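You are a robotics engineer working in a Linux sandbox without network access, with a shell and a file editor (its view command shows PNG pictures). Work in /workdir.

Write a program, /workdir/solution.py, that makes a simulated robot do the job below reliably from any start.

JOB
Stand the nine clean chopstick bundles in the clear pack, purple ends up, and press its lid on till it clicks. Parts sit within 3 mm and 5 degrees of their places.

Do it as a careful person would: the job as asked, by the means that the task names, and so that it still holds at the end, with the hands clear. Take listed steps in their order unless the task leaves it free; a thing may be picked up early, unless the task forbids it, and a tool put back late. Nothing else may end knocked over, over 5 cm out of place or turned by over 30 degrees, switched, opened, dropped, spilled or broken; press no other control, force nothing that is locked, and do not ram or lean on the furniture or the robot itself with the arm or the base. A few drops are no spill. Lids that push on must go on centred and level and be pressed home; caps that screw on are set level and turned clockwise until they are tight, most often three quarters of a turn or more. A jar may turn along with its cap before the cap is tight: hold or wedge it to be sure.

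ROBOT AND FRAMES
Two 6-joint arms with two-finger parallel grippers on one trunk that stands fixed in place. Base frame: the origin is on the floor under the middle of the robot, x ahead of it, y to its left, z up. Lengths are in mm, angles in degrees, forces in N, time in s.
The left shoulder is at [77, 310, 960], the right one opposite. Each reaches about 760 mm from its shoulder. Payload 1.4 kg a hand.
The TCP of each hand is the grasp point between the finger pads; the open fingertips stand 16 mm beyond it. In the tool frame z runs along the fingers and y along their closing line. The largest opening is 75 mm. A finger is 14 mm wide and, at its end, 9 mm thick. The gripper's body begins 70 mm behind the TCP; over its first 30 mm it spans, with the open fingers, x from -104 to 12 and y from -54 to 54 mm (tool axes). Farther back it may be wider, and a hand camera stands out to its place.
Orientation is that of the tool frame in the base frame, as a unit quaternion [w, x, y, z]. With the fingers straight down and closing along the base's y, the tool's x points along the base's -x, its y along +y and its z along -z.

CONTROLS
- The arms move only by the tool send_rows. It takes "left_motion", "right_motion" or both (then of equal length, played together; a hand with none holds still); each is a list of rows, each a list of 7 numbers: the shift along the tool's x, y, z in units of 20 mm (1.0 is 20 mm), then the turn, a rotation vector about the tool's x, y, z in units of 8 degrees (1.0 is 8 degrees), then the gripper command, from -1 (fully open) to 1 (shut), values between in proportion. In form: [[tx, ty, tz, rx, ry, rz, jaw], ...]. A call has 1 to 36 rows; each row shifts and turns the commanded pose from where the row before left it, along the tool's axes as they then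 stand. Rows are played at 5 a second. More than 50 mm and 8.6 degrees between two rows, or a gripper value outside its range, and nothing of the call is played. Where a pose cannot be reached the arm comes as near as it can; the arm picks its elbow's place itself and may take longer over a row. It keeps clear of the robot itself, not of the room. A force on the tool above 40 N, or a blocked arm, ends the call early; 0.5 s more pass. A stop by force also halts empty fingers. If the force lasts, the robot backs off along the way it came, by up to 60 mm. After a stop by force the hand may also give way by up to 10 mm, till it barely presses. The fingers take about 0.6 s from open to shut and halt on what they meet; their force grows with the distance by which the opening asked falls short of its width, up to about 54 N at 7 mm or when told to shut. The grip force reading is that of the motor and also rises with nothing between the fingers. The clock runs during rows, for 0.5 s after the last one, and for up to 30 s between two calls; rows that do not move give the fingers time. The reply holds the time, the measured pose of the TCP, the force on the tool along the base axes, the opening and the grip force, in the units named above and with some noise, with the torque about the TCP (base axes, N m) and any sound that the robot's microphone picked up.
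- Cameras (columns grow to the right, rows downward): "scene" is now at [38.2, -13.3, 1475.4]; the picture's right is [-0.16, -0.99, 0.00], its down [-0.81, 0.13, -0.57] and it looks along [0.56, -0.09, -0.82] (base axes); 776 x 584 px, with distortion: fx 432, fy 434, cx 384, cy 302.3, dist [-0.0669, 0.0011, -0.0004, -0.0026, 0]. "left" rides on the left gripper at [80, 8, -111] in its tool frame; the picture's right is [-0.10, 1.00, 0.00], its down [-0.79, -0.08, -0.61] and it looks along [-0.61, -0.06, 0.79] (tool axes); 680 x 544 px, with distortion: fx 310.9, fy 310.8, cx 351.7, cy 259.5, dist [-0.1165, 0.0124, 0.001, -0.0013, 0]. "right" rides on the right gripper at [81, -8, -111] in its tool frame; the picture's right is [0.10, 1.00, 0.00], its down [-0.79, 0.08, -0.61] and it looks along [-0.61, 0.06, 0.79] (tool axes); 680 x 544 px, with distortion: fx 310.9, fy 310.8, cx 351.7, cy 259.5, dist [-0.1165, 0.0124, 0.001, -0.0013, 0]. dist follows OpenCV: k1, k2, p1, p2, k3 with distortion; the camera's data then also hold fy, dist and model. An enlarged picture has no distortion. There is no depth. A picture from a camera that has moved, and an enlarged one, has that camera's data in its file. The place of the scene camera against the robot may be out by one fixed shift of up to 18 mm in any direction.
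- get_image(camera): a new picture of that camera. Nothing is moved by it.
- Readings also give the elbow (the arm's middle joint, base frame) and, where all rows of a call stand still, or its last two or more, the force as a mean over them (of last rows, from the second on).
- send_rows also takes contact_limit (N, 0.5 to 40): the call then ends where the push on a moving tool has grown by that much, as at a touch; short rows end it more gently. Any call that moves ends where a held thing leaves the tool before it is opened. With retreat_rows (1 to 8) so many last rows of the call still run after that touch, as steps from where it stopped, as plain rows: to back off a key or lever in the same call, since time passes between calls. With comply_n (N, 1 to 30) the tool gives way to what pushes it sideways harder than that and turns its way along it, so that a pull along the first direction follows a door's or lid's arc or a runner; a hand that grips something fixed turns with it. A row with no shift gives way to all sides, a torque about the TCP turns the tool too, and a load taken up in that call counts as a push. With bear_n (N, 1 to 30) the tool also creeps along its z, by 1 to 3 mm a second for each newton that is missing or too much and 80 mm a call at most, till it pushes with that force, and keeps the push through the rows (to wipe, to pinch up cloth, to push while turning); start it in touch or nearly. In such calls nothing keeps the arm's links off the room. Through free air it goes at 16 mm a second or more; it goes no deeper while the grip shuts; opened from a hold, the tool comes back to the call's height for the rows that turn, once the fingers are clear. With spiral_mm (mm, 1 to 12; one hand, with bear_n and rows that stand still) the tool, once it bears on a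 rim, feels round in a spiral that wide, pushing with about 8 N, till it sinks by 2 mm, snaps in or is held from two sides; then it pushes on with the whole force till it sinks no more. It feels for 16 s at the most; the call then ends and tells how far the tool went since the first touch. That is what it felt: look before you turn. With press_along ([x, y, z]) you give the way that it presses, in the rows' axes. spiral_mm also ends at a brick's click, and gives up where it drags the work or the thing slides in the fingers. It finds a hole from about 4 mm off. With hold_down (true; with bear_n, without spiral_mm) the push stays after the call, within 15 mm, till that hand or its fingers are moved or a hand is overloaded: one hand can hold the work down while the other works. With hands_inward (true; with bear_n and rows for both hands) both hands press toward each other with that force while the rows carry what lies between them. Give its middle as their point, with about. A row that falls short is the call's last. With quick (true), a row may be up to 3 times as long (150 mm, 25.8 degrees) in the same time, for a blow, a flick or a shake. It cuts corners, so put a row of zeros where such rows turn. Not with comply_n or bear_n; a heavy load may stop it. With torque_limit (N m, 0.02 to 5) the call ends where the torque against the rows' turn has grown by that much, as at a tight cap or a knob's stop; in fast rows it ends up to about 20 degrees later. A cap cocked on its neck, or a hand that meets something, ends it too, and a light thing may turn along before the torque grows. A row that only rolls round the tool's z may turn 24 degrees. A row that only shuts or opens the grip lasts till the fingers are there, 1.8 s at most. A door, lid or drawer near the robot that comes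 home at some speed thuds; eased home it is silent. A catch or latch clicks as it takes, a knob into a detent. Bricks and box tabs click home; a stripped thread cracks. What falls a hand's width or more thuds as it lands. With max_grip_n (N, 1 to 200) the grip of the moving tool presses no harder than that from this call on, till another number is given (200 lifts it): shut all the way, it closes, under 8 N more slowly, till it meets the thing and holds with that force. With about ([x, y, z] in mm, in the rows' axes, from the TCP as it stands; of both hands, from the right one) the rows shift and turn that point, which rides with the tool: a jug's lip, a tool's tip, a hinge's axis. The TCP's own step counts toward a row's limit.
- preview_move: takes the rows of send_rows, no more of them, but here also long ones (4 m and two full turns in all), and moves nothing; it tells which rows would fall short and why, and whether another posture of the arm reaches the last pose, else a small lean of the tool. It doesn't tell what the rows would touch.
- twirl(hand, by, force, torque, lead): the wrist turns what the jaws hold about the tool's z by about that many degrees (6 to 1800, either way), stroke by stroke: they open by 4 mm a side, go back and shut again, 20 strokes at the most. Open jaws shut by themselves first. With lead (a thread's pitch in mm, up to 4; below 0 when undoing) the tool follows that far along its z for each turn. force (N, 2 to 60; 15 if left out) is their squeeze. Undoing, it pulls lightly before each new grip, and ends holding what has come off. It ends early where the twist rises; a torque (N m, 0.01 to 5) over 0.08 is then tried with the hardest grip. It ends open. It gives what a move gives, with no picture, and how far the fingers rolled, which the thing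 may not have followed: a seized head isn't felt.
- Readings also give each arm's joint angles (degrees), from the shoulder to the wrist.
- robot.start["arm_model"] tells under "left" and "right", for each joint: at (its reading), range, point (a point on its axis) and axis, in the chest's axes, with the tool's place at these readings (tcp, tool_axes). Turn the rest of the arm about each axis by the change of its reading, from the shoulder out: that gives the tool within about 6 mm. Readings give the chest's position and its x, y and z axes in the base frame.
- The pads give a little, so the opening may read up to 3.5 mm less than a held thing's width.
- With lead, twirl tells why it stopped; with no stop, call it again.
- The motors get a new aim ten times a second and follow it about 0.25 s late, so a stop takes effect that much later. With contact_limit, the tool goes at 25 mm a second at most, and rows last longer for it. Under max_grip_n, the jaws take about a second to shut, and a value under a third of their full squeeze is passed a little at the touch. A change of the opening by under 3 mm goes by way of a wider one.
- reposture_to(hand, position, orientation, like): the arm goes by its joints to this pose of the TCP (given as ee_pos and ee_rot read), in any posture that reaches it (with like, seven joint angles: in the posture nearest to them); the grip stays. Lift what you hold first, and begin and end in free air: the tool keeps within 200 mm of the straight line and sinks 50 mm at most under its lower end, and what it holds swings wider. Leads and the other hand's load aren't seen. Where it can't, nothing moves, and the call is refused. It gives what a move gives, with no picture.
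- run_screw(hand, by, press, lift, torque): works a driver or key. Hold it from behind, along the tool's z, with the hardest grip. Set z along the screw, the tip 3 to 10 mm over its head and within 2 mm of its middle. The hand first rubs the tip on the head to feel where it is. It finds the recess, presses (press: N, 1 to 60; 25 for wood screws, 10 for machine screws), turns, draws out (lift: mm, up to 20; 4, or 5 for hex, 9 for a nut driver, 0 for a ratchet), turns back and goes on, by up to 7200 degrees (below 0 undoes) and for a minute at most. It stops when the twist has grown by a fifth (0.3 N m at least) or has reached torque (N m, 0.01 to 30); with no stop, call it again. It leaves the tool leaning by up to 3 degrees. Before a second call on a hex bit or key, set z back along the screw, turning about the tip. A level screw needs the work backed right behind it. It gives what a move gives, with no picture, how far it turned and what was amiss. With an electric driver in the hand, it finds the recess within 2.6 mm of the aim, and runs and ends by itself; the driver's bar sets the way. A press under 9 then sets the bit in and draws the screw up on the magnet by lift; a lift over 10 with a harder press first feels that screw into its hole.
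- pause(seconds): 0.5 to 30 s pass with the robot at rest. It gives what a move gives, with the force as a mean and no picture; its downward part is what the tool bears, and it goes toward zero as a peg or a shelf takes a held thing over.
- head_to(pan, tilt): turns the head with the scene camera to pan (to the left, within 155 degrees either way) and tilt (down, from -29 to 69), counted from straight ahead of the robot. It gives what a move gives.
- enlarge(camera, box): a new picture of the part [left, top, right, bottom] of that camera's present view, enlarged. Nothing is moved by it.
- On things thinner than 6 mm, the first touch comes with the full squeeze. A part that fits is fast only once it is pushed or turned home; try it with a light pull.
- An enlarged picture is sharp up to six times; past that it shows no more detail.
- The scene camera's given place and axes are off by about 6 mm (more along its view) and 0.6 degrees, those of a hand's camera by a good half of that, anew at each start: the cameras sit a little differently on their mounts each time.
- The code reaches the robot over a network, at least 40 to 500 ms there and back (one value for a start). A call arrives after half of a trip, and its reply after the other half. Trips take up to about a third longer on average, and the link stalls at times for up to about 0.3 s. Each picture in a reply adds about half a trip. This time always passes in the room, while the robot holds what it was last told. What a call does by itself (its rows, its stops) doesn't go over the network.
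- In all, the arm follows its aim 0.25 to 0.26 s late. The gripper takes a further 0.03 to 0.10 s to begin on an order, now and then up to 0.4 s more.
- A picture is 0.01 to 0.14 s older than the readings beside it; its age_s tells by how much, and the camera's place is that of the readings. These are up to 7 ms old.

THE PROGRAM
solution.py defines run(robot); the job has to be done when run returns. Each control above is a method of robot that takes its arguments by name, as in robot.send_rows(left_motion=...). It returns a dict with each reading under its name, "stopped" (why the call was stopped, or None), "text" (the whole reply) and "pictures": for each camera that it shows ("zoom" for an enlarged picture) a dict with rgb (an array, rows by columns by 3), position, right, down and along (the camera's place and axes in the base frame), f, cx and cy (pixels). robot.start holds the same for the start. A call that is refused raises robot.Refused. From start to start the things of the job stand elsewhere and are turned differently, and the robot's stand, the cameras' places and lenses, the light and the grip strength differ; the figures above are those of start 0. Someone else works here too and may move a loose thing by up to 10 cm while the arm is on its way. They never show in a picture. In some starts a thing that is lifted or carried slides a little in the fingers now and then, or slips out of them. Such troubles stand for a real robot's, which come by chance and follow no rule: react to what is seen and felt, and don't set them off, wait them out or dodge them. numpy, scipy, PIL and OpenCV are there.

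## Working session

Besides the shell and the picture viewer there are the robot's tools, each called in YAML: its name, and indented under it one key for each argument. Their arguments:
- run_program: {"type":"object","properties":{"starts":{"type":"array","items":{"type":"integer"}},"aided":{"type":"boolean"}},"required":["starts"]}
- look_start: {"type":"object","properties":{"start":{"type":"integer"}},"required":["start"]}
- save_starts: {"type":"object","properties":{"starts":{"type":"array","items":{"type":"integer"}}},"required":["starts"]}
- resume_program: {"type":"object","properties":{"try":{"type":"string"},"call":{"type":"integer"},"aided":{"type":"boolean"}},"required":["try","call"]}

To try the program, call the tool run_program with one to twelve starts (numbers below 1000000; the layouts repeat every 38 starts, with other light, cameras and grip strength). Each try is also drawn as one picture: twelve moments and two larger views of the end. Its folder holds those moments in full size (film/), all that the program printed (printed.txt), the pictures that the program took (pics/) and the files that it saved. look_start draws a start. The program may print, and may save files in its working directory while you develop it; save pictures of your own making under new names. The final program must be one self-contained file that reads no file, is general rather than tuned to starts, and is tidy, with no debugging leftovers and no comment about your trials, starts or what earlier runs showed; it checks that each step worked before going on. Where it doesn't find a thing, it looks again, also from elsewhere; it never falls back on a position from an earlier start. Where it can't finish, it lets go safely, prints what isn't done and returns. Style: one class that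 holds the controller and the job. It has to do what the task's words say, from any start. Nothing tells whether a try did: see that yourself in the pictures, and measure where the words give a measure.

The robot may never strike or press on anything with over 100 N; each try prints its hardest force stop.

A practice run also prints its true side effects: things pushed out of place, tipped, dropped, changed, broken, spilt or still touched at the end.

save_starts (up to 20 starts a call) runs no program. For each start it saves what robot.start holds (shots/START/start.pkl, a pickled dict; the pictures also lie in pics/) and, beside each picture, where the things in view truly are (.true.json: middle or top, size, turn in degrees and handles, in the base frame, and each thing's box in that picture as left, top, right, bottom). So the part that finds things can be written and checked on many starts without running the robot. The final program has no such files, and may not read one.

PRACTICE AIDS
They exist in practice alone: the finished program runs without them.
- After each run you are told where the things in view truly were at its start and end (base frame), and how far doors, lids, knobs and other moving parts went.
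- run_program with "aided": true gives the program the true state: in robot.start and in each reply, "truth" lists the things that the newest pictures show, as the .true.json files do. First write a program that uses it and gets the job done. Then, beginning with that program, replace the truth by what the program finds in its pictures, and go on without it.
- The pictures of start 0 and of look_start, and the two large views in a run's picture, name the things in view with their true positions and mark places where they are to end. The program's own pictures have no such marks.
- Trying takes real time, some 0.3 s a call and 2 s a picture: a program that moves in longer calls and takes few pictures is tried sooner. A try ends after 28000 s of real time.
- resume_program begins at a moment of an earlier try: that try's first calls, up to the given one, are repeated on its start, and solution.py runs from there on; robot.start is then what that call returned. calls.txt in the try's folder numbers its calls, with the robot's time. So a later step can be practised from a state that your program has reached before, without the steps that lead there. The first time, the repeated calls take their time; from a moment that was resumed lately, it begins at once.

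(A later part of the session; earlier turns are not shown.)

```bash
cd /workdir; cat src/b_edges.py src/c_core.py
```

```text
def pack_outlines(eye, held):
    lines = [strokes(a * 44 + b * offset + Z * DIVIDER_TOP, -a * 44 + b * offset + Z * DIVIDER_TOP, b, 18)
             for a, b in ((X, Y), (Y, X)) for offset in (-PITCH / 2, PITCH / 2)]
    return {'grid': ('bright', lines)}


def lid_outlines(eye, held):
    middle, tab, near, far, corners = Z * (LID_HEIGHT + TAB[2]), [], [], [], []
    for a, b in itertools.combinations([X, -X, Y, -Y, Z, -Z], 2):
        if a @ b == 0 and (a @ (eye - middle - a * TAB) > 0) != (b @ (eye - middle - b * TAB) > 0):
            edge, along = middle + (a + b) * TAB, np.cross(a, b) * (TAB - 1.5)
            tab.append(strokes(edge - along, edge + along, a + b, int(norm(along) / 2.5) + 1))
    for out, along in ((X, Y), (-X, Y), (Y, X), (-Y, X)):
        facing = out @ eye > 52
        for height, way in ((0.3, -1), (11.5, 1)):
            if abs(out @ unit(eye - out * 52)) > 0.25:
                (near if facing else far).append(
                    strokes(out * 52 + along * 46 + Z * height, out * 52 - along * 46 + Z * height, Z * way, 12))
        if facing and abs(along @ eye) < out @ eye:
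            corners += [strokes(out * 52 + way * 52 + Z * 2, out * 52 + way * 52 + Z * 10, way, 5)
                        for way in (along, -along) if way @ eye < 52]
    return {'tab': ('purple', tab), 'corners': ('dark', corners), 'near rim': ('dark', near), 'far rim': ('warm', [] if held else far)}


def bundle_outlines(eye, held):
    corners = np.array([[x, y, 0] for x, y in itertools.product((-1, 1), (-1, 1))])
    corners = np.vstack([corners * [10, 13.1, 0], corners * [12.3, 8, 0]])
    bearing = np.cross(unit(corners - eye * [1, 1, 0]), unit(-eye * [1, 1, 0]))[:, 2]
    rims = corners[[bearing.argmin(), bearing.argmax()]]
    face, facing = 10 * np.sign(eye[0]), abs(eye[0]) > 0.8 * abs(eye[1])

    def silhouette(first, last, count):
        return [strokes(rim + Z * first, rim + Z * last, unit(rim - rims.mean(0)), count) for rim in rims]

    def end(way, face):
        return [strokes([face, -9, 120.3 * way], [face, 9, 120.3 * way], Z * way, 8)] * int(facing)

    sides = [strokes([face, 13.1 * way, -114], [face, 13.1 * way, 72], Y * way, 28) for way in (1, -1)
             if facing and eye[1] * way - 13 < 0.03 * abs(eye[0])]
    if not held:
        return {'band': ('purple', silhouette(86, 114, 5)), 'sides': ('bright', sides),
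                'ends': ('bright', end(1, face) + end(-1, face))}
    flank = 12.5 * np.sign(eye[1])
    cuff = [strokes([12.3 * np.sign(eye[0]), -9, 80], [12.3 * np.sign(eye[0]), 9, 80], -Z, 8) if facing
            else strokes([-10, flank, 80], [10, flank, 80], -Z, 8)]
    return {'band': ('purple', silhouette(84, 112, 10)), 'cuff': ('purple', cuff),
            'top': ('purple', end(1, face if eye[2] < HALF_LENGTH else -face)),
            'body': ('warm', silhouette(-112, -10, 24) * int(eye[2] > 300)),
            'foot': ('warm', end(-1, face) * int(eye[2] > 300))}


OUTLINES = {'pack': pack_outlines, 'lid': lid_outlines, 'bundle': bundle_outlines}


def bundle_pattern(strip):
    """A bright bar with dark flanks and ends."""
    body = [strip('bright', 22, (a, 0), (a + 100, 0), 18) for a in (-110, 10)]
    flanks = [strip('bright', 22, (-105, 19 * s), (105, 19 * s), 6) for s in (1, -1)]
    ends = [strip('bright', 22, (126 * s, 0), (134 * s, 0), 12) for s in (1, -1)]
    return np.mean(body, 0) - 0.7 * np.max(flanks, 0) - 0.3 * np.mean(ends, 0)


def pack_pattern(strip):
    """Four thin bright dividers, crossed, behind a wooden bar."""
    lines = []
    for a, b in (np.eye(2), np.eye(2)[::-1]):
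        for offset in (-PITCH / 2, PITCH / 2):
            on, *beside = (strip('bright', DIVIDER_TOP, a * 42 + b * (offset + d), -a * 42 + b * (offset + d), 2)
                           for d in (0, -5, 5))
            lines.append(on - np.max(beside, 0))
    return np.min(lines, 0) + np.mean(lines, 0) + 0.2 * strip('wood', 30, (-58, -55), (-58, 55), 10)


def lid_pattern(strip):
    """A purple plate with nothing purple around it, over a thin dark square."""
    tab = [strip('purple', LID_HEIGHT + up, (12 * s, 0), (25 * s, 0), 2) for up in (6, 29) for s in (1, -1)]
    around = [strip('purple', LID_HEIGHT + 17, (-30, 36 * s), (30, 36 * s), 6) for s in (1, -1)]
    around += [strip('purple', LID_HEIGHT + 17, (48 * s, -20), (48 * s, 20), 6) for s in (1, -1)]
    rim = []
    for a, b in (np.eye(2), np.eye(2)[::-1], -np.eye(2), -np.eye(2)[::-1]):
        on, *beside = (strip('dark', 6, a * 40 + b * d, -a * 40 + b * d, 2) for d in (52, 40, 64))
        rim.append(np.clip(on - np.max(beside, 0), -0.03, 0.15))
    return np.minimum(np.min(tab, 0), 0.5) + 0.3 * np.mean(tab, 0) - np.mean(around, 0) + np.sum(rim, 0)


def tab_grip(heading, dip):
    """The pose, in the lid's frame, of a tool that holds the tab."""
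    return pose(Z * (LID_HEIGHT + 20), pointing(heading, dip))


def lying(place, heading):
    """The pose of a bundle that lies flat on the table, its purple end along the heading."""
    return pose([*place[:2], TABLE + 12.5], turn(Z * heading) @ np.c_[Z, -Y, X])


class Trouble(Exception):
    """A step of the job did not work."""


class Packer:
    """The job, with one joint estimate of where the things are and of how far off the arms and cameras read."""

    def __init__(self, robot):
        self.robot = robot
        self.read, self.opening, self.heard, self.closed = {}, {}, '', False
        self.take(robot.start)
        self.lens = {side: inv(self.read[side]) @ camera_pose(robot.start['pictures'][side]) for side in SIGN}
        self.state, self.cover, self.slot = np.zeros(0), np.zeros((0, 0)), {}
        self.things = {}
        self.random = np.random.default_rng(0)
        self.command = dict(self.read)
        self.jaw = {side: -1.0 for side in SIGN}
        self.restart('scene', [9] * 3 + [0.7] * 3)
        for side in SIGN:
            self.restart(side, [1, 1, 1, 2.5, 2.5, 2.5] + [0.06, 0.06, 0.15, 0.25] + [7] * 3 + [0.9] * 3)
            self.restart(side + ' camera', [2.5] * 3 + [0.3] * 3)
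            self.restart(side + ' play', PLAY)

    # ------------------------------------------------------------------ what is known

    def restart(self, name, spread):
        """Sets a part of the state to zero, with this uncertainty."""
        if name not in self.slot:
            self.slot[name] = np.arange(len(spread)) + len(self.state)
            self.state, self.cover = np.pad(self.state, (0, len(spread))), np.pad(self.cover, (0, len(spread)))
        self.fade(name, spread, 0)

    def fade(self, name, spread, keep):
        """Keeps only a share of what is known of a part of the state."""
        part = self.slot[name]
        self.state[part] *= keep
        self.cover[part] *= keep
        self.cover[:, part] *= keep
        self.cover[part, part] += (1 - keep ** 2) * np.square(spread)

    def doubt(self, name, spread):
        self.cover[self.slot[name], self.slot[name]] += np.square(spread)

    def take(self, reply):
        """Keeps the readings of a reply."""
        self.reply = reply
        self.heard += str(reply.get('heard') or '')
        for side in SIGN:
            axes = Rotation.from_quat(np.roll(reply[side + '_ee_rot'], -1)).as_matrix()
            self.read[side] = pose(reply[side + '_ee_pos'], axes)
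            self.opening[side] = reply[side + '_gripper_width']

    def hand(self, side, read=None):
        """Where the tool truly is at a reading."""
        read = self.read[side] if read is None else read
        q = joints(side, read)[0]
        error = self.state[self.slot[side]]
        sag = np.r_[0, (error[6:10] + SAG) * weight_torques(side, q), 0]
        mount = pose([60, 300 * SIGN[side], 960])
        arm = mount @ nudge(error[10:]) @ inv(mount) @ links(side, q + error[:6] + sag)[0]
        return arm @ inv(links(side, q)[0]) @ read @ nudge(self.state[self.slot[side + ' play']])

    def eye(self, view):
        """Where a view's camera truly is."""
        name = view['camera']
        if name == 'scene':
            error = self.state[self.slot[name]]
            return pose(view['pose'][:3, 3] + error[:3], turn(error[3:]) @ view['pose'][:3, :3])
        return self.hand(name) @ self.lens[name] @ nudge(self.state[self.slot[name + ' camera']])

    def where(self, name):
        thing = self.things[name]
        anchor = self.hand(thing['hand']) if thing['hand'] else thing['anchor']
        return anchor @ nudge(self.state[self.slot[name]]) @ thing['pose']

    def note(self, name, kind, T, spread=(6, 6, 0.3, 0.2, 0.2, 3)):
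        """Records a thing that rests at about this pose."""
        self.things[name] = {'kind': kind, 'hand': None, 'anchor': pose(T[:3, 3]), 'pose': pose(axes=T[:3, :3])}
        self.restart(name, spread)

    def held(self, name):
        """The pose of a held thing in its tool's frame."""
        return nudge(self.state[self.slot[name]]) @ self.things[name]['pose']

    def held_by(self, side):
        return [name for name, thing in self.things.items() if thing['hand'] == side]

    def solids(self, without=()):
        """The things and the arms as boxes."""
        solids = [box(pose(), (-400, 160), (-420, 420), (0, 895)), box(pose(), (-100, 20), (-60, 60), (0, 1400))]
        if 'pack' in self.things:
            solids.append(box(self.where('pack'), (CARDS, CARDS + 300), (-700, 700), (0, 270)))
        for name, thing in self.things.items():
            if name not in without:
                solids += thing_solids(thing['kind'], self.where(name))
        for side in set(SIGN) - set(without):
            solids += hand_solids(self.hand(side), self.opening[side]) + arm_solids(side, self.read[side])
        return solids

    # ------------------------------------------------------------------ seeing

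    def picture(self, camera, around=None):
        """A new view; an enlarged one if points are given that it has to show."""
        if around is None:
            reply = self.robot.get_image(camera=camera)
        else:
            pixels = project(self.whole, self.eye(self.whole), around)
            size = np.array(self.whole['bright'].shape[::-1])
            half = size * np.clip(np.ptp(pixels, axis=0) / size, 1 / 6, 1).max() / 2
            middle = np.clip((pixels.min(0) + pixels.max(0)) / 2, half, size - half)
            reply = self.robot.enlarge(camera=camera, box=[int(v) for v in np.r_[middle - half, middle + half]])
        shot = reply['pictures'][camera if around is None else 'zoom']
        if camera in SIGN:
            self.read[camera] = camera_pose(shot) @ inv(self.lens[camera])
        return dict(layers(np.asarray(shot['rgb'])), camera=camera, pose=camera_pose(shot),
                    focal=[shot['f'], shot.get('fy', shot['f'])], centre=[shot['cx'], shot['cy']],
                    dist=shot.get('dist', np.zeros(4)))

    def linearise(self, function, parts):
        """A pose, and how it shifts and turns about the origin with each number of the state."""
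        T = function()
        slopes = np.zeros((6, len(self.state)))
        for i in np.concatenate([self.slot[part] for part in parts]):
            self.state[i] += 1e-3
            D = function() @ inv(T)
            self.state[i] -= 1e-3
            slopes[:, i] = np.r_[D[:3, 3], D[2, 1], D[0, 2], D[1, 0]] / 1e-3
        return T, slopes

    def sightings(self, views, names):
        """For each view and thing, the points of its edges that should show."""
        def arm(side):
            return [side, side + ' play'] if side in SIGN else []

        poses = {name: self.linearise(lambda: self.where(name), [name] + arm(self.things[name]['hand']))
                 for name in names}
        solids = self.solids(without=names)
        own = {name: thing_solids(self.things[name]['kind'], poses[name][0]) for name in names}
        for view in views:
            camera = view['camera']
            parts = arm(camera) + [camera + ' camera' if camera in SIGN else camera]
            eye, eye_slopes = self.linearise(lambda: self.eye(view), parts)
            for name, (T, slopes) in poses.items():
                others = solids + [solid for other in names if other != name for solid in own[other]]
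                thing = self.things[name]
                for part, (layer, edge) in OUTLINES[thing['kind']](carry(inv(T), eye[:3, 3]), thing['hand']).items():
                    edge = np.vstack(edge + [np.zeros((0, 9))])
                    if not len(edge):
                        continue
                    points = carry(T, edge[:, :3])
                    across = unit(np.cross(points - eye[:3, 3], edge[:, 3:6] @ T[:3, :3].T))
                    across *= np.sign(np.sum(across * (edge[:, 6:] @ T[:3, :3].T), 1, keepdims=True) + 1e-9)
                    shown = np.isfinite(sample(view[layer], project(view, eye, points)))
                    shown &= ~hidden(points, eye[:3, 3], others)
                    if shown.any():
                        yield dict(name=name, part=part, view=view, eye=eye, image=view[layer], is_line=part == 'grid',
                                   points=points[shown], across=across[shown], slopes=slopes - eye_slopes)

    def search(self, views, names, cover):
        """Jumps to the one of many likely states whose outlines fit the views best."""
        steps = self.random.multivariate_normal(np.zeros(len(cover)), cover, 3000, method='eigh')
        score = np.zeros(len(steps))
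        for seen in self.sightings(views, names):
            if not seen['is_line']:
                twist = (steps @ seen['slopes'].T)[:, None]
                points = seen['points'] + twist[..., :3] + np.cross(twist[..., 3:], seen['points'])
                image = cv2.GaussianBlur(seen['image'], (0, 0), 1.5)
                inner, outer = (sample(image, project(seen['view'], seen['eye'], points + seen['across'] * d))
                                for d in (-5, 5))
                score += np.nansum(inner - outer, 1)
        self.state += steps[score.argmax()]

    def measure(self, views, names, reaches=(5, 3, 2, 2), rough=False):
        """Corrects the state by the edges of these things. Gives the share of each one's edges that fits."""
        before, firmness = self.state.copy(), inv(self.cover)
        for share in (1.6, 0.4, 0.1) if rough else ():
            self.search(views, names, self.cover * share)
        for reach in reaches:
            slopes, misses, noise, found, owner = [np.zeros((0, len(before)))], [], [], [], []
            for seen in self.sightings(views, names):
                points, across = seen['points'], seen['across']
                pixel = norm(points - seen['eye'][:3, 3], axis=1) / seen['view']['focal'][0]
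                offsets = np.linspace(-1, 1, 41) * (reach + 1.5 * np.median(pixel))
                profiles = sample(seen['image'], project(
                    seen['view'], seen['eye'], points[:, None] + across[:, None] * offsets[:, None]))
                miss, clear = find_edges(np.nan_to_num(profiles), offsets, np.median(pixel), seen['is_line'])
                slopes.append(np.c_[across, np.cross(points, across)] @ seen['slopes'])
                misses += list(miss)
                noise += list(np.maximum(np.hypot(0.35, 0.35 * pixel), reach / 5))
                found += list(clear & np.isfinite(profiles).all(1))
                owner += [(seen['name'], seen['part'])] * len(points)
            slopes, misses, noise, found = np.vstack(slopes), np.array(misses), np.array(noise), np.array(found, bool)
            step = np.zeros(len(before))
            for _ in range(10):
                weight = 0.2 * found / noise ** 2 / (1 + ((misses - slopes @ step) / noise) ** 2) ** 1.5
                firmer = firmness + slopes.T @ (slopes * weight[:, None])
                step = np.linalg.solve(firmer, slopes.T @ (weight * misses) - firmness @ (self.state - before))
            self.state += step
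        self.cover = inv(firmer)
        fits = found & (np.abs(misses - slopes @ step) < 2 * noise)
        shares = {name: {} for name in names}
        for name, part in set(owner):
            mine = np.array([o == (name, part) for o in owner])
            if mine.sum() >= 6:
                shares[name][part] = fits[mine].mean()
        return shares

    def scan(self, view, score, angles, middle, size):
        """Searches the table for a pattern of strips. Gives its matches, best first, as (score, place, angle)."""
        x, y = np.meshgrid(*[np.arange(-s / 2, s / 2, 2) + m for m, s in zip(middle, size)], indexing='ij')
        eye, flats = self.eye(view), {}

        def strip(layer, height, start, end, width):
            if (layer, height) not in flats:
                points = np.stack([x, y, np.full_like(x, TABLE + height)], -1)
                flats[layer, height] = np.nan_to_num(sample(view[layer], project(view, eye, points)))
            kernel = np.zeros((141, 141), np.uint8)
            ends = [np.int32((turn(Z * angle)[:2, :2] @ p / 2 + 70)[::-1] * 16).tolist() for p in (start, end)]
            cv2.line(kernel, *ends, 255, max(1, width // 2 - 1), cv2.LINE_AA, 4)
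            return cv2.filter2D(flats[layer, height], -1, np.float32(kernel) / kernel.sum())

        best, turned = np.full(x.shape, -np.inf), np.zeros(x.shape)
        for angle in angles:
            value = score(strip)
            turned[value > best] = angle
            best = np.maximum(best, value)
        peaks = np.nonzero(best == ndimage.maximum_filter(best, 15))
        return sorted(zip(best[peaks], np.c_[x[peaks], y[peaks]].tolist(), turned[peaks]), reverse=True)
```

```bash
cd /workdir; cat src/d_move.py src/e_survey.py src/f_pick.py
```

```text
    # ------------------------------------------------------------------ moving

    def aim(self, side, goal):
        """The reading at which the tool truly is at the goal."""
        read = goal
        for _ in range(3):
            read = goal @ inv(self.hand(side, read)) @ read
        return read

    def play(self, paths, **options):
        """Sends each hand's command through its poses."""
        count = max(map(len, paths.values()))
        before = dict(self.read)
        for first in range(0, count, 36):
            motions = {}
            for side, path in paths.items():
                rows = motions[side + '_motion'] = []
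                for T in (path + path[-1:] * count)[first:min(first + 36, count)]:
                    rows.append([*map(float, gap(self.command[side], T) / ([20] * 3 + [8] * 3)), self.jaw[side]])
                    self.command[side] = T
            self.take(self.robot.send_rows(**motions, **options))
            if self.reply['stopped'] or 'out of reach' in self.reply['text']:
                self.command.update({side: self.read[side] for side in paths})
                break
        for side in paths:
            moved = norm(gap(before[side], self.read[side]) / ([200] * 3 + [40] * 3))
            self.fade(side + ' play', PLAY, np.exp(-moved - 0.05))
        if self.reply['stopped'] and 'contact_limit' not in options:
            raise Trouble('a move was stopped: %s' % self.reply['stopped'])

    def shift(self, side, vector, step=10, **options):
        """Moves the command by a vector."""
        count = int(norm(vector) / step) + 1
        self.play({side: [pose(np.multiply(vector, (i + 1) / count)) @ self.command[side] for i in range(count)]}, **options)

    def straight(self, side, goal, step=25, **options):
        """Moves the tool along a straight line, keeping the offset by which the command has to lead it."""
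        start = self.command[side]
        change = gap(start, self.aim(side, goal) @ inv(self.read[side]) @ start)
        count = int(max(norm(change[:3]) / step, norm(change[3:]) / min(step / 3, 7))) + 1
        self.play({side: [start @ nudge(change * (i + 1) / count) for i in range(count)]}, **options)

    def settle(self, side, goal, within=1.5, tries=3):
        for _ in range(tries):
            error = gap(self.hand(side), goal)
            if norm(error[:3]) < within and norm(error[3:]) < within:
                return
            self.straight(side, goal)

    def room(self, side, without=(), opening=None):
        """A function that tells how far this arm and its load keep from all else, with the tool at a pose."""
        load = [name for name in self.held_by(side) if name not in without]
        points = hand_solids(pose(), self.opening[side] if opening is None else opening)
        for name in load:
            points += thing_solids(self.things[name]['kind'], self.held(name))
        points, others = cloud(points), self.solids(without=[side, *load, *without])

        def room(T):
            body = np.vstack([carry(T, points), cloud(arm_solids(side, T)[1:])])
            return min(clearance(body, others), body[:, 2].min() - TABLE + 12)
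        return room

    @staticmethod
    def sweep(side, stations):
        """Tool poses, one row apart, while the joints turn evenly from each set of angles to the next."""
        path = []
        for a, b in zip(stations, stations[1:]):
            shares = np.linspace(0, 1, 13)
            poses = [links(side, a + (b - a) * share)[0] for share in shares]
            steps = np.array([gap(A, B) for A, B in zip(poses, poses[1:])])
            rows = np.cumsum([0, *np.maximum(norm(steps[:, :3], axis=1) / 40, norm(steps[:, 3:], axis=1) / 7) + 1e-6])
            marks = np.linspace(0, rows[-1], int(rows[-1]) + 2)[1:]
            path += [links(side, a + (b - a) * share)[0] for share in np.interp(marks, rows, shares)]
        return path

    def route(self, side, goal, tries=600):
        """The joint angles through which the arm gets to a pose in free air, or None."""
        room, start = self.room(side), self.hand(side)
        first, (last, margin) = joints(side, start)[0], joints(side, goal)
        wanted = min(30, room(start) - 4, room(goal) - 4)
        for attempt in range(tries if margin > 0 else 0):
            stops = [first + (last - first) * share + self.random.normal(size=6) * min(5 + attempt / 4, 30)
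                     for share in ([], [self.random.random()], [0.2, 0.8])[bool(attempt) * (1 + attempt % 2)]]
            if (all(joints(side, links(side, q)[0])[1] > 5 and abs(q[4]) < 85 for q in stops)
                    and all(room(T) > wanted - attempt // 200 * 0.2 * abs(wanted)
                            for T in self.sweep(side, [first, *stops, last]))):
                return stops
        return None

    def travel(self, side, goal, stops=None):
        """Takes the arm to a pose, by a way round where the direct one is not clear."""
        stops = self.route(side, goal) if stops is None else stops
        if stops is None:
            raise Trouble('the %s arm finds no free way' % side)
        first, last = (joints(side, T)[0] for T in (self.command[side], self.aim(side, goal)))
        self.play({side: self.sweep(side, [first, *stops, last])})
        if norm(gap(self.hand(side), goal)[:3]) > 30:
            raise Trouble('the %s arm fell short' % side)

    def grip(self, side, opening, **options):
        """Sets the fingers' opening; 0 shuts them on what is between them."""
        self.jaw[side] = float(1 - opening / 37.5)
        self.play({side: [self.command[side]] * 3}, **options)

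    @staticmethod
    def parking(side):
        return pose([250, 480 * SIGN[side], 1030], pointing(35 * SIGN[side], 70))


    def park(self, side):
        if norm(gap(self.hand(side), self.parking(side))[:3]) > 40:
            self.travel(side, self.parking(side))

    # ------------------------------------------------------------------ finding the things

    def named(self, kind):
        return [name for name, thing in self.things.items() if thing['kind'] == kind]

    def shade(self, views, name, layer, points):
        """A layer's values at those of a thing's points that show in the views."""
        points = carry(self.where(name), points)
        values = np.concatenate([sample(view[layer], project(view, self.eye(view), points[~hidden(
            points, self.eye(view)[:3, 3], self.solids(without=[name]))])) for view in views])
        return values[np.isfinite(values)]

    def find_pack(self):
        self.whole = self.picture('scene')
        for score, place, heading in self.scan(self.whole, pack_pattern, (-6, 0, 6), (450, 0), (500, 800))[:3]:
            self.note('pack', 'pack', pose([*place, TABLE], turn(Z * heading)), (30, 30, 0.3, 0.1, 0.1, 4))
            zoom = self.picture('scene', carry(self.where('pack'), [[-90, -110, 0], [90, 110, PACK_RIM]]))
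            if self.measure([zoom], ['pack'], (8, 5, 3, 2, 2))['pack'].get('grid', 0) > 0.6:
                return
        del self.things['pack']
        raise Trouble('the pack is not found')

    def find_lid(self, view, views):
        """Searches one view for the lid, and measures it in others."""
        pack = self.where('pack')[:2, 3]
        matches = [match for match in self.scan(view, lid_pattern, range(0, 180, 6), pack + [120, 0], (460, 900))
                   if (np.abs(match[1] - pack - [-20, 0]) > [120, 95]).any()]
        for score, place, heading in matches[:5]:
            self.note('lid', 'lid', pose([*place, TABLE], turn(Z * heading)), (6, 6, 0.3, 0.2, 0.2, 5))
            shares = self.measure(views, ['lid'], (8, 5, 3, 2), rough=True)['lid']
            if shares.get('tab', 0) > 0.55:
                return True
            del self.things['lid']
        return False

    def find_bundles(self, views):
        """Finds the bundles that lie on the table, and tells the clean ones from the spoilt."""
        matches = self.scan(self.whole, bundle_pattern, range(-90, 90, 3), self.where('pack')[:2, 3] + [80, 0], (620, 1200))
        names = []
        for number, (score, place, heading) in enumerate(matches[:16]):
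            name = 'bundle %d' % number
            self.note(name, 'bundle', lying(place, heading))
            ends = [np.mean([0, *self.shade([self.whole], name, 'purple', grid(10, (-7, 7), (85 * end, 115 * end)))])
                    for end in (1, -1)]
            del self.things[name]
            if score > 0.15 and abs(ends[0] - ends[1]) > 0.1 and max(ends) > 0.15:
                self.note(name, 'bundle', lying(place, heading + 180 * (ends[1] > ends[0])), (8, 8, 0.3, 0.2, 0.2, 3))
                names.append(name)
        shares = self.measure(views, ['pack'] + names, (8, 5, 3, 2, 2))
        for name in names:
            face = self.shade(views, name, 'dark', grid(11, (-8, 8), (-112, 30)))
            stains = np.mean(face > np.percentile(face, 20) + 0.3) if len(face) else 1
            sides, band = shares[name].get('sides', 0), shares[name].get('band', 0.5)
            if sides < 0.25:
                del self.things[name]
            elif 4 * stains > sides + band / 2 - 0.5:
                self.things[name]['kind'] = 'spoilt'

    def survey(self):
        """Finds what lies on the table with the scene camera."""
        for name in self.named('bundle') + self.named('spoilt') + self.named('lid'):
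            if not self.things[name]['hand']:
                del self.things[name]
        self.whole = self.picture('scene')
        pack = self.where('pack')
        views = [self.picture('scene', carry(pack, [[-110, y - 190, 0], [290, y + 190, 0]])) for y in (-290, 0, 290)]
        self.find_bundles(views)
        self.find_lid(self.whole, [self.picture('scene', carry(pack, [[80, -150, 0], [300, 150, 170]]))])

    # ------------------------------------------------------------------ picking up and handing over

    def resting(self):
        return [name for name, thing in self.things.items() if not thing['hand'] and thing['kind'] in OUTLINES]

    def vantages(self, side, target, headings, dips, distances):
        """Reachable, free tool poses from which the hand's camera sees the target ahead of its fingers."""
        room = self.room(side)
        for distance, heading, dip in itertools.product(distances, headings, dips):
            eye = target - pointing(heading, dip)[:, 2] * distance
            T = pose(eye, pointing(heading, dip + 14)) @ pose(-self.lens[side][:3, 3])
            if joints(side, T)[1] > 6 and room(T) > 35:
                yield T

    def calibrate(self, side):
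        """Learns how far off an arm reads, from its camera's views of the things on the table."""
        target = carry(self.where('pack'), [30, 150 * SIGN[side], 30])
        for headings, dips in (((-15, -30), (65, 55, 45)), ((-70, -55), (50, 40))):
            for T in itertools.islice(self.vantages(side, target, np.multiply(headings, SIGN[side]), dips, (340, 300)), 1):
                self.travel(side, T)
                self.measure([self.picture(side)], self.resting(), (8, 5, 3, 2), rough=True)
        self.park(side)

    def seize(self, side, width, away):
        """Shuts the fingers on something this wide, or else opens them again and backs off."""
        before = self.jaw[side]
        self.grip(side, 0)
        if abs(self.opening[side] - width) > 4.5:
            self.grip(side, 37.5 * (1 - before))
            self.shift(side, away)
            raise Trouble('the %s hand missed' % side)

    def attach(self, name, side, grip):
        """Records that a hand has shut on a thing at about this grip; the pads have centred it."""
        slip = gap(pose(), inv(self.hand(side)) @ self.where(name) @ grip) * [1, 0, 1, 0, 1, 0]
        self.things[name].update(hand=side, pose=nudge(slip) @ inv(grip))
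        self.restart(name, [2, 0.5, 2, 0.4, 2, 0.4])

    def bundle_grip(self, name):
        """The hand, and its pose in the bundle's frame, that takes a lying bundle most easily."""
        T, choices = self.where(name), []
        for side, way, along, tilt, lean in itertools.product(
                SIGN, (1, -1), range(-100, 101, 20), (0, 10, 20, 28, 36), (0, 7, -7, 14, -14)):
            grip = pose([8, 0, along], turn(Z * lean) @ np.c_[way * Z, way * Y, -X] @ turn(Y * -tilt))
            margin = min(joints(side, pose(Z * up) @ T @ grip)[1] for up in (0, 60))
            if margin > 4:
                passes = 2 if side == self.filler else 1 if along < 45 else 3
                choices.append((8 * passes + abs(along) / 10 + tilt / 5 + abs(lean) + 200 / margin, side, grip))
        rooms = {side: self.room(side, [name, OTHER[side]] + self.named('bundle') + self.named('spoilt'), 38)
                 for side in SIGN}
        for wanted in (16, 8, 3):
            for cost, side, grip in sorted(choices, key=lambda choice: choice[0]):
                if all(rooms[side](pose(Z * up) @ T @ grip) > wanted for up in (0, 30, 60)):
                    return side, grip
        raise Trouble('no hand reaches a bundle')

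    def pick(self, name):
        side, grip = self.bundle_grip(name)
        self.jaw[side] = 0.0
        self.travel(side, pose(Z * 60) @ self.where(name) @ grip)
        self.doubt(name, [2, 2, 0, 0, 0, 1])
        shares = self.measure([self.picture(side)], self.resting())[name]
        if min(shares.values(), default=0) < 0.35:
            raise Trouble('a bundle is not where it was')
        goal = self.where(name) @ grip
        self.straight(side, pose(Z * 30) @ goal, 10)
        self.settle(side, pose(Z * 26) @ goal)
        self.straight(side, goal, 8)
        self.settle(side, goal, 3, 1)
        self.seize(side, 25, Z * 60)
        self.attach(name, side, grip)
        self.straight(side, pose(Z * 60) @ goal)

    def next_grips(self, name):
        """The grips with which the other hand can take a bundle; by the purple end, if that hand is to stand it."""
        giver, tool = self.things[name]['hand'], inv(self.held(name))
        choices = [[pose(Z * 104, np.c_[-Z, np.cross(way, -Z), way] @ turn(Y * self.tilt)) for way in (Y, -Y)
                    if giver != self.filler]]
        for along in (0, -30, 25, -60, -90):
            choices.append([pose(Z * along, np.c_[end, np.cross(way, end), way])
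                            for end in (Z, -Z) for way in (X, -X, Y, -Y)])
        for grips in choices:
            grips = [grip for grip in grips if abs(grip[2, 3] - tool[2, 3]) > 55
                     and clearance(cloud(hand_solids(grip, 60)), hand_solids(tool, 26)) > 14]
            if grips:
                return grips
        raise Trouble('the other hand finds no grip')

    def meeting(self, giver, held, grips):
        """A pose high over the table, and one of the grips, at which one hand can take a thing from the other."""
        pack = self.where('pack')[:3, 3]

        def ease(step, grip):
            T = nudge(step)
            tools = {giver: T @ inv(held), OTHER[giver]: T @ grip}
            margins = [joints(side, tool @ pose(Z * back))[1] for side, tool in tools.items() for back in (0, -55)]
            points = np.vstack([carry(T, [Z * 120, Z * -120])]
                               + [carry(tool, [[-100, 0, -85], [85, 0, -111], [-44, 0, -170]]) for tool in tools.values()])
            apart = carry(tools['left'], [-44, 0, -166])[1] - carry(tools['right'], [-44, 0, -166])[1]
            return (min(*margins, 25, (points[:, 2].min() - 1030) / 2, (step[0] - pack[0] + 110) / 3, (apart - 170) / 3)
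                    - abs(step[1]) / 50)

        places = self.random.uniform([360, -60, 1080], [500, 60, 1220], (4000, 3))
        turns = Rotation.random(4000, random_state=self.random).as_rotvec(degrees=True)
        results = []
        for step, grip in sorted(zip(np.c_[places, turns], itertools.cycle(grips)), key=lambda seed: ease(*seed))[-6:]:
            best = ease(step, grip)
            for change in self.random.normal(size=(200, 6)) * [8, 8, 8, 4, 4, 4]:
                value = ease(step + change, grip)
                if value > best:
                    best, step = value, step + change
            results.append((best, step, grip))
        best, step, grip = max(results, key=lambda result: result[0])
        self.debug.append(('meet', round(best), step.round()))
        return nudge(step), grip

    def find_in_hand(self, name, views):
        """Measures how a held thing sits in the fingers."""
        self.doubt(name, [3, 0, 3, 0, 2.5, 0])
        return self.measure(views, [name], (6, 4, 3, 2), rough=True)[name]

    def hand_over(self, name):
        """Passes a bundle to the other hand."""
        giver = self.things[name]['hand']
        taker = OTHER[giver]
        T, grip = self.meeting(giver, self.held(name), self.next_grips(name))
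        self.travel(giver, T @ inv(self.held(name)))
        zoom = self.picture('scene', carry(self.where(name), grid((-30, 30), (-30, 30), (60, 140))))
        self.jaw[taker] = -0.6
        self.travel(taker, self.where(name) @ grip @ pose(Z * -55))
        self.find_in_hand(name, [self.picture(taker), zoom])
        goal = self.where(name) @ grip
        self.straight(taker, goal, 12)
        self.settle(taker, goal, 3)
        self.seize(taker, 25, goal[:3, 2] * -55)
        self.grip(giver, 55)
        self.attach(name, taker, grip)
        self.things[name]['ready'] = grip[2, 3] > 100
        self.straight(giver, self.hand(giver) @ pose(Z * -55))
        self.park(giver)
```

```bash
cd /workdir; cat src/g_fill.py src/h_lid.py src/i_work.py; cat dev/dbg.py dev/exp_h.py
```

```text
    # ------------------------------------------------------------------ filling the pack

    def choose_filler(self):
        """Chooses the hand that best reaches over the pack from its side, and how far its fingers dip."""
        def margin(choice):
            side, tilt = choice
            places = itertools.product((-PITCH, PITCH), (-PITCH * SIGN[side], 95 * SIGN[side]), (265, 390))
            return min(joints(side, self.where('pack') @ pose(place, pointing(-90 * SIGN[side], tilt)))[1]
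                       for place in places) + tilt

        self.filler, self.tilt = max(itertools.product(SIGN, (2, 5, 8)), key=margin)

    def upright(self, name, place, swing=0):
        """The tool's pose when its bundle stands with its foot at a place in the pack's frame."""
        side = SIGN[self.filler]
        facing = turn(Z * (180 * (self.held(name)[2, 1] * side > 0) + swing * side))
        return self.where('pack') @ pose(place + Z * HALF_LENGTH, facing) @ inv(self.held(name))

    def foot(self, name):
        """Where a bundle's white end is, in the pack's frame."""
        return carry(inv(self.where('pack')) @ self.where(name), Z * -HALF_LENGTH)

    def steer(self, name, place, sink):
        """Moves a held bundle's foot toward a place over the pack, and down."""
        self.shift(self.filler, self.where('pack')[:3, :3] @ [*0.8 * (place - self.foot(name)[:2]), -sink], 3)

    def next_cell(self):
        """The rows are filled from the back, each from the side away from the filling hand."""
        row, column = divmod(len(self.named('standing')), 3)
        return PITCH * np.array([1 - row, (column - 1) * SIGN[self.filler]])

    def stands(self):
        """Whether the next cell shows a purple end at the height of a standing bundle."""
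        T = self.where('pack') @ pose([*self.next_cell(), PACK_FLOOR + HALF_LENGTH])
        view = self.picture('scene', carry(T, [[-30, -30, 20], [30, 30, 140]]))
        band, body = (np.nanmean(sample(view['purple'], project(view, self.eye(view), carry(T, grid(-12, (-8, 8), span)))))
                      for span in ((88, 110), (56, 70)))
        self.debug.append(('stands', band, body))
        return band > 0.2 and band > 2 * body

    def count_cell(self):
        place = [*self.next_cell(), PACK_FLOOR + HALF_LENGTH]
        self.note('cell %d' % len(self.named('standing')), 'standing', self.where('pack') @ pose(place))

    def stand(self, name):
        """Stands the bundle that the filling hand holds in the next cell."""
        side, cell = self.filler, self.next_cell()
        free = np.array([-1, SIGN[side]])
        beside = np.array([cell[0] - 6, 92 * SIGN[side], PACK_RIM + 26])
        self.travel(side, self.upright(name, beside, 8))
        for offset in [(0, 0), (0, 0), (0, 3), (3, 0), (0, -3), (-3, 0), (3, 4), (-3, -4), (-3, 4), (3, -4)]:
            zoom = self.picture('scene', carry(self.where(name), [Z * -150, Z * 140]))
            shares = self.find_in_hand(name, [self.picture(side), zoom])
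            if max(shares.get('body', 0), shares.get('cuff', 0)) < 0.4:
                raise Trouble('the bundle is not seen in the hand')
            place = cell + free * offset
            self.straight(side, self.upright(name, [*cell + 5 * free, PACK_RIM + 26]), 12)
            for _ in range(12):
                height = self.foot(name)[2]
                if height < DIVIDER_TOP + 8:
                    break
                self.steer(name, place - 2.5 * np.sign(cell) * (height > PACK_RIM - 2), 5)
            self.debug.append(('foot', self.foot(name) - [*cell, 0]))
            self.steer(name, place, 26)
            self.debug.append(('foot', self.foot(name) - [*cell, 0]))
            if self.foot(name)[2] < DIVIDER_TOP - 7:
                break
            self.shift(side, Z * (PACK_RIM + 55 - self.foot(name)[2]))
            self.straight(side, self.upright(name, beside, 8), 12)
        else:
            raise Trouble('the bundle does not go into its cell')
        self.straight(side, self.upright(name, [*cell, 62]), 8)
        self.steer(name, cell, self.foot(name)[2] - 46)
        self.debug.append(('deep', self.foot(name) - [*cell, 0]))
        self.grip(side, 45)
        del self.things[name]
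        self.straight(side, pose(Z * 40) @ self.hand(side) @ pose(Z * -30))
        self.count_cell()
        self.park(side)
        del self.things[self.named('standing')[-1]]
        if not self.stands():
            raise Trouble('the bundle does not stand in its cell')
        self.count_cell()

    def fill(self):
        """Takes the next step with the next bundle."""
        held = [name for side in SIGN for name in self.held_by(side)]
        if not held:
            if not self.named('bundle'):
                raise Trouble('no clean bundle is found')
            middle = carry(self.where('pack'), Y * 25 * SIGN[self.filler])
            self.pick(min(self.named('bundle'), key=lambda name: abs(self.where(name)[1, 3] - middle[1])))
        elif self.held_by(self.filler) and self.things[held[0]].get('ready'):
            self.stand(held[0])
        else:
            self.hand_over(held[0])

    # ------------------------------------------------------------------ closing the pack

    def over_pack(self, height, aside=0):
        """The lid's pose at a height over the pack, its tab across the rows and its x away from the filling hand."""
        side = SIGN[self.filler]
        return self.where('pack') @ pose([0, aside * side, height], turn(Z * (aside / 7 - 90) * side))

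    def closing_dips(self):
        """How far the fingers that hold the tab may dip, if they are to put the lid on."""
        return [dip for dip in (2, 8, 15, 25, 35) if all(
            joints(self.filler, self.over_pack(*place) @ tab_grip(0, dip))[1] > 6
            for place in ((LID_SEAT - 15, 0), (280, 0), (280, 125)))]

    def lid_grips(self, T):
        """The ways to take the lid at a pose, best first, as (cost, hand, twist, grip, opening, fit for closing)."""
        choices, dips = [], self.closing_dips()
        for side, heading, dip, twist in itertools.product(
                SIGN, (0, 90, 180, 270), (2, 8, 15, 25, 35, 50, 65, 80), (0, 10, -10, 20, -20, 30, -30)):
            by_ends, grip = heading % 180 > 0, tab_grip(heading, dip)
            margin = min(joints(side, T @ pose(Z * up, turn(Z * twist)) @ grip)[1] for up in (0, 50))
            if margin > 4 and not (by_ends and abs(twist) > 10):
                closes = side == self.filler and not by_ends and dip in dips
                cost = 60 * (not closes) + 20 * by_ends + abs(twist) + 150 / margin + abs(dip - 12) / 5
                choices.append((cost, side, twist, grip, 75 if by_ends else 36 + abs(twist), closes))
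        return sorted(choices, key=lambda choice: choice[0])

    def lid_grip(self, T):
        """The best of those ways that has room."""
        choices = self.lid_grips(T)
        rooms = {(side, opening): self.room(side, ['lid', OTHER[side]], opening)
                 for side, opening in {(choice[1], choice[4]) for choice in choices}}
        for wanted in (18, 8):
            for cost, side, twist, grip, opening, closes in choices:
                tool = T @ pose(axes=turn(Z * twist)) @ grip
                if all(rooms[side, opening](pose(Z * up) @ tool) > wanted for up in (0, 50)):
                    return side, twist, grip, opening, closes
        raise Trouble('no hand reaches the lid')

    def look_at_lid(self):
        """Measures the lid from the sides with the hands' cameras, and searches for it if it is not there."""
        for side, heading in itertools.product((self.filler, OTHER[self.filler]), (-60, -35)):
            target = carry(self.where('lid'), Z * 90) if 'lid' in self.things else carry(self.where('pack'), [170, 0, 90])
            for T in itertools.islice(self.vantages(side, target, np.add(heading, (0, 10, -10)) * SIGN[side], (30, 40, 50), (330, 380, 280)), 1):
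                self.travel(side, T)
                view = self.picture(side)
                if 'lid' in self.things:
                    self.doubt('lid', [3, 3, 0, 0, 0, 2])
                    shares = self.measure([view], ['lid'], rough=True)['lid']
                    if shares.get('tab', 0) > 0.55 and max(shares.get('near rim', 0), shares.get('far rim', 0)) > 0.4:
                        return
                    del self.things['lid']
                if self.find_lid(view, [view]):
                    return
            if heading == -35:
                self.park(side)
        raise Trouble('the lid is not found')

    def pick_lid(self):
        self.look_at_lid()
        side, twist, grip, opening, closes = self.lid_grip(self.where('lid'))
        self.park(OTHER[side])
        twisted = pose(axes=turn(Z * twist)) @ grip
        self.jaw[side] = 1 - opening / 37.5
        self.travel(side, pose(Z * 50) @ self.where('lid') @ twisted)
        self.doubt('lid', [1.5, 1.5, 0, 0, 0, 1])
        if self.measure([self.picture(side)], ['lid'])['lid'].get('tab', 1) < 0.35:
            raise Trouble('the lid is not where it was')
        goal = self.where('lid') @ twisted
        self.straight(side, pose(Z * 32) @ goal, 6)
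        self.straight(side, pose(Z * 12) @ goal, 4)
        self.straight(side, goal, 3)
        self.settle(side, goal, 3, 1)
        self.seize(side, 2 * TAB[0] if opening == 75 else 2 * TAB[1], Z * 50)
        self.attach('lid', side, grip)
        self.things['lid']['ready'] = closes
        self.shift(side, Z * 45)

    def set_down(self, name, poses, worth=lambda T: 0, fit=lambda T: True):
        """Puts a held thing on the table at the best of these poses that is free and within reach."""
        side, here = self.things[name]['hand'], self.where(name)
        grip, room = inv(self.held(name)), self.room(side, [OTHER[side]])
        choices = []
        for T in poses:
            margin = min(joints(side, pose(Z * up) @ T @ grip)[1] for up in (0, 50))
            if margin > 5:
                choices.append((min(margin, 20) + worth(T) - norm((T - here)[:2, 3]) / 25, T))
        for value, T in sorted(choices, key=lambda choice: -choice[0]):
            if all(room(pose(Z * up) @ T @ grip) > 10 + up / 4 for up in (2, 50)) and fit(T):
                stops = self.route(side, pose(Z * 45) @ T @ grip, 100)
                if stops is not None:
                    break
        else:
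            raise Trouble('there is no room to put it down')
        self.travel(side, pose(Z * 45) @ T @ grip, stops)
        self.straight(side, pose(Z * 12) @ T @ grip, 8)
        self.straight(side, pose(Z * -3) @ T @ grip, 4)
        self.grip(side, min(self.opening[side] + 25, 75))
        self.note(name, self.things[name]['kind'], T, (4, 4, 0.3, 0.2, 0.2, 3))
        self.shift(side, Z * 60)

    def table_places(self):
        return [carry(self.where('pack'), [x, y, 0]) for x in range(0, 220, 35) for y in range(-270, 271, 30)]

    def move_lid(self):
        """Stands the lid where the filling hand can take it for closing."""
        dips, side = self.closing_dips(), self.filler
        room = self.room(side, ['lid', *SIGN], 60)

        def tools(T):
            for heading, dip, twist in itertools.product((0, 180), dips[:2], (0, 15, -15, 28, -28)):
                tool = T @ tab_grip(heading + twist, dip)
                if tool[1, 2] * SIGN[side] < 0:
                    yield min(20, joints(side, tool)[1] - 6) - abs(twist) / 5, tool

        def fit(T):
            return any(ease > -5 and joints(side, tool)[1] > 6 and room(tool) > 18 for ease, tool in tools(T))

        poses = [pose(place, turn(Z * heading)) for place in self.table_places() for heading in range(0, 360, 15)
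                 if 35 < -heading * SIGN[side] % 180 < 125]
        self.set_down('lid', poses, lambda T: 2 * max((ease for ease, tool in tools(T)), default=-99), fit)
        self.park(OTHER[side])

    def lid_over_pack(self):
        """Where the middle of the lid's rim is, in the pack's frame."""
        return (inv(self.where('pack')) @ self.where('lid'))[:3, 3]

    def lid_view(self):
        corners = list(itertools.product((-62, 62), (-62, 62), (-12, 175)))
        return self.picture('scene', carry(self.where('lid'), corners))

    def lid_tool(self, height, aside=0):
        """The filling hand's pose when its lid is at a place over the pack."""
        flip = turn(Z * 180 * (self.held('lid')[2, 0] < 0))
        return self.over_pack(height, aside) @ pose(axes=flip) @ inv(self.held('lid'))

    def sink_lid(self, height, offset):
        """Lowers the lid's rim to a height, upright and over a place. Tells whether nothing stopped it."""
        side, lowest, idle = self.filler, np.inf, 0
        while True:
            rim = self.lid_over_pack()[2]
            self.debug.append(('rim', self.lid_over_pack(), gap(self.hand(side), self.lid_tool(rim))[3:], idle))
            if rim < lowest - 3:
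                lowest, idle = rim, 0
            if rim < height or idle >= 20:
                return rim < height
            sink = 20 if PACK_RIM + 45 < rim < 240 and not idle else 5
            lid, aimed = self.where('lid'), pose([*offset, 0]) @ self.lid_tool(rim) @ self.held('lid')
            goal = pose(Z * -sink) @ lid @ nudge(gap(lid, aimed) * ([0.8] * 3 + [0.4] * 3))
            self.straight(side, goal @ inv(self.held('lid')), 3)
            idle += sink

    def put_lid_on(self):
        """Slides the held lid over the bundles and onto the pack's neck."""
        side = self.filler
        for offset in [(0, 0), (0, 0), (-2, 0), (0, -2), (2, 0), (0, 2), (-3, -3), (3, 3), (3, -3), (-3, 3)]:
            rim = self.lid_over_pack()
            if norm(rim[:2]) > 25 or rim[2] > 200:
                self.travel(side, self.lid_tool(285, 125))
                if self.find_in_hand('lid', [self.picture(side), self.lid_view()]).get('near rim', 0) < 0.5:
                    raise Trouble('the lid is not seen in the hand')
                self.straight(side, self.lid_tool(285), 12)
                if not self.sink_lid(PACK_RIM + 16, offset):
                    self.shift(side, Z * (315 - self.lid_over_pack()[2]), 6)
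                    continue
            self.doubt('lid', [1.5, 0.5, 1.5, 0.5, 1.5, 0.5])
            self.measure([self.lid_view()], ['lid'])
            self.sink_lid(LID_SEAT + 4, offset)
            if self.lid_over_pack()[2] < PACK_RIM - 10:
                return
            self.shift(side, Z * (PACK_RIM + 48 - self.lid_over_pack()[2]), 6)
        raise Trouble('the lid does not go onto the pack')

    def press_lid(self):
        """Presses the lid down, level and step by step harder, till it clicks; then eases off and lets go."""
        side = self.filler
        way, level, idle = [self.command[side]], self.hand(side), self.reply[side + '_wrist_force'][2]
        self.heard, clicks = '', []
        while sum(clicks) < 2 and len(way) < 20 and self.reply[side + '_wrist_force'][2] - idle < 28:
            level[2, 3] = self.hand(side)[2, 3] - 11
            self.straight(side, level, 4)
            way.append(self.command[side])
            clicks.append('snap' in self.heard or 'click' in self.heard)
            self.debug.append(('press', gap(level, self.hand(side)), np.array(self.reply[side + '_wrist_force']), self.heard))
        self.play({side: way[::-1]})
        self.grip(side, 34)
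        self.note('lid', 'lid', self.over_pack(LID_SEAT), (0.7, 0.7, 3, 1, 1, 1))
        self.straight(side, pose(Z * 50) @ self.hand(side) @ pose(Z * -20))
        self.park(side)
        shares = self.measure([self.lid_view()], ['lid'])['lid']
        self.debug.append(('seat', gap(self.over_pack(LID_SEAT), self.where('lid'))))
        self.closed = any(clicks) and shares.get('near rim', 0) > 0.5 and self.lid_over_pack()[2] < LID_SEAT + 5
        if not self.closed:
            raise Trouble('the lid is not home')

    def close(self):
        """Takes the next step with the lid."""
        if not any(map(self.held_by, SIGN)):
            self.pick_lid()
        elif self.things['lid']['ready']:
            self.put_lid_on()
            self.press_lid()
        else:
            self.move_lid()

    # ------------------------------------------------------------------ the whole job

    def prepare(self):
        """Clears the scene camera's view, finds the things and learns how far off the arms read."""
        self.play({side: self.sweep(side, [joints(side, T)[0] for T in (self.command[side], self.parking(side))])
                   for side in SIGN})
        self.take(self.robot.head_to(pan=-5, tilt=58))
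        self.find_pack()
        self.survey()
        self.choose_filler()
        for side in SIGN:
            self.calibrate(side)

    def recover(self):
        """Forgets what has left the fingers, takes the free hands away and looks afresh."""
        for side in SIGN:
            for name in self.held_by(side):
                if self.things[name]['kind'] == 'bundle' and abs(self.opening[side] - 25) > 6:
                    del self.things[name]
        for side in SIGN:
            if not self.held_by(side):
                if self.room(side)(self.hand(side)) < 15:
                    self.grip(side, max(self.opening[side], 40))
                    self.straight(side, pose(Z * 25) @ self.hand(side) @ pose(Z * -40))
                self.park(side)
        if not any(map(self.held_by, SIGN)):
            self.survey()
            while len(self.named('standing')) < 9 and self.stands():
                self.count_cell()

    def work(self):
        self.prepare()
        setbacks = 0
        while not self.closed and setbacks < 8:
            try:
                self.fill() if len(self.named('standing')) < 9 else self.close()
            except Trouble as trouble:
                print('Setback: %s.' % trouble)
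                self.debug.append(('TROUBLE', str(trouble)))
                setbacks += 1
                self.recover()


import pickle, time
np.set_printoptions(precision=1, suppress=True, linewidth=200)
class Tap:
    """records every call"""
    def __init__(s, robot): s.robot=robot; s.start=robot.start; s.Refused=robot.Refused; s.n=0; s.log=[]; s.truth=robot.start.get('truth')
    def __getattr__(s, name):
        def call(**k):
            r=getattr(s.robot,name)(**k); s.n+=1; s.log.append((name,k,r))
            if r.get('truth'): s.truth=r['truth']
            return r
        return call
    def save(s):
        for name,k,r in s.log:
            for p in (r.get('pictures') or {}).values(): p['jpg']=cv2.imencode('.jpg',np.asarray(p.pop('rgb')),[1,96])[1]
        pickle.dump((s.start,s.log),open('log.pkl','wb'))
class Dbg(Packer):
    debug=[]; notes=[]; shots=0
    def say(self,*a): self.notes.append(' '.join([str(self.robot.n)]+[str(x) for x in a]))
    def flush(self): open('notes.txt','w').write('\n'.join(self.notes)+'\n')
    def picture(self,camera,around=None):
        v=super().picture(camera,around); v['rgb']=np.asarray(list(self.robot.log[-1][2]['pictures'].values())[0]['rgb']); v['n']=self.robot.n; return v
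    def measure(self,views,names,*a,**k):
        before={n:self.where(n) for n in names}
        r=super().measure(views,names,*a,**k)
        f=lambda d:' '.join('%s%d'%(k[:2],min(9,v*10)) for k,v in sorted(d.items()))
        if len(names)==1: self.say('measure',[v['camera'] for v in views],names[0],f(r[names[0]]),'moved',gap(before[names[0]],self.where(names[0])))
        else: self.say('measure',[v['camera'] for v in views],'|'.join(n[-2:].strip()+':'+''.join('%d'%min(9,v*10) for k,v in sorted(r[n].items())) for n in names))
        for v in views: cv2.imwrite('o_%03d.jpg'%v['n'],self.overlay(v,names))
        return r
    def overlay(self,view,names,file=None,k=2):
        im=cv2.resize(view['rgb'][...,::-1].copy(),None,fx=k,fy=k,interpolation=cv2.INTER_CUBIC)
        for s in self.sightings([view],names):
            for p in project(view,s['eye'],s['points']):
                cv2.circle(im,tuple(np.int32((p*k+(k-1)/2)*16).tolist()),36,(0,0,255) if s['is_line'] else (0,170,0),-1,cv2.LINE_AA,4)
        if file: cv2.imwrite(file,im)
        return im

class Notes(list):
    def append(s,d): s.P.say('  ',' '.join(str(np.round(x,2) if not isinstance(x,str) else x) for x in d))
def run(robot):
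    t=Tap(robot); P=Dbg(t); P.debug=Notes(); P.debug.P=P
    try:
        P.work(); print('closed',P.closed,len(P.named('standing')))
    except Trouble as e: print('TROUBLE',e)
    finally: P.flush(); t.save()
```

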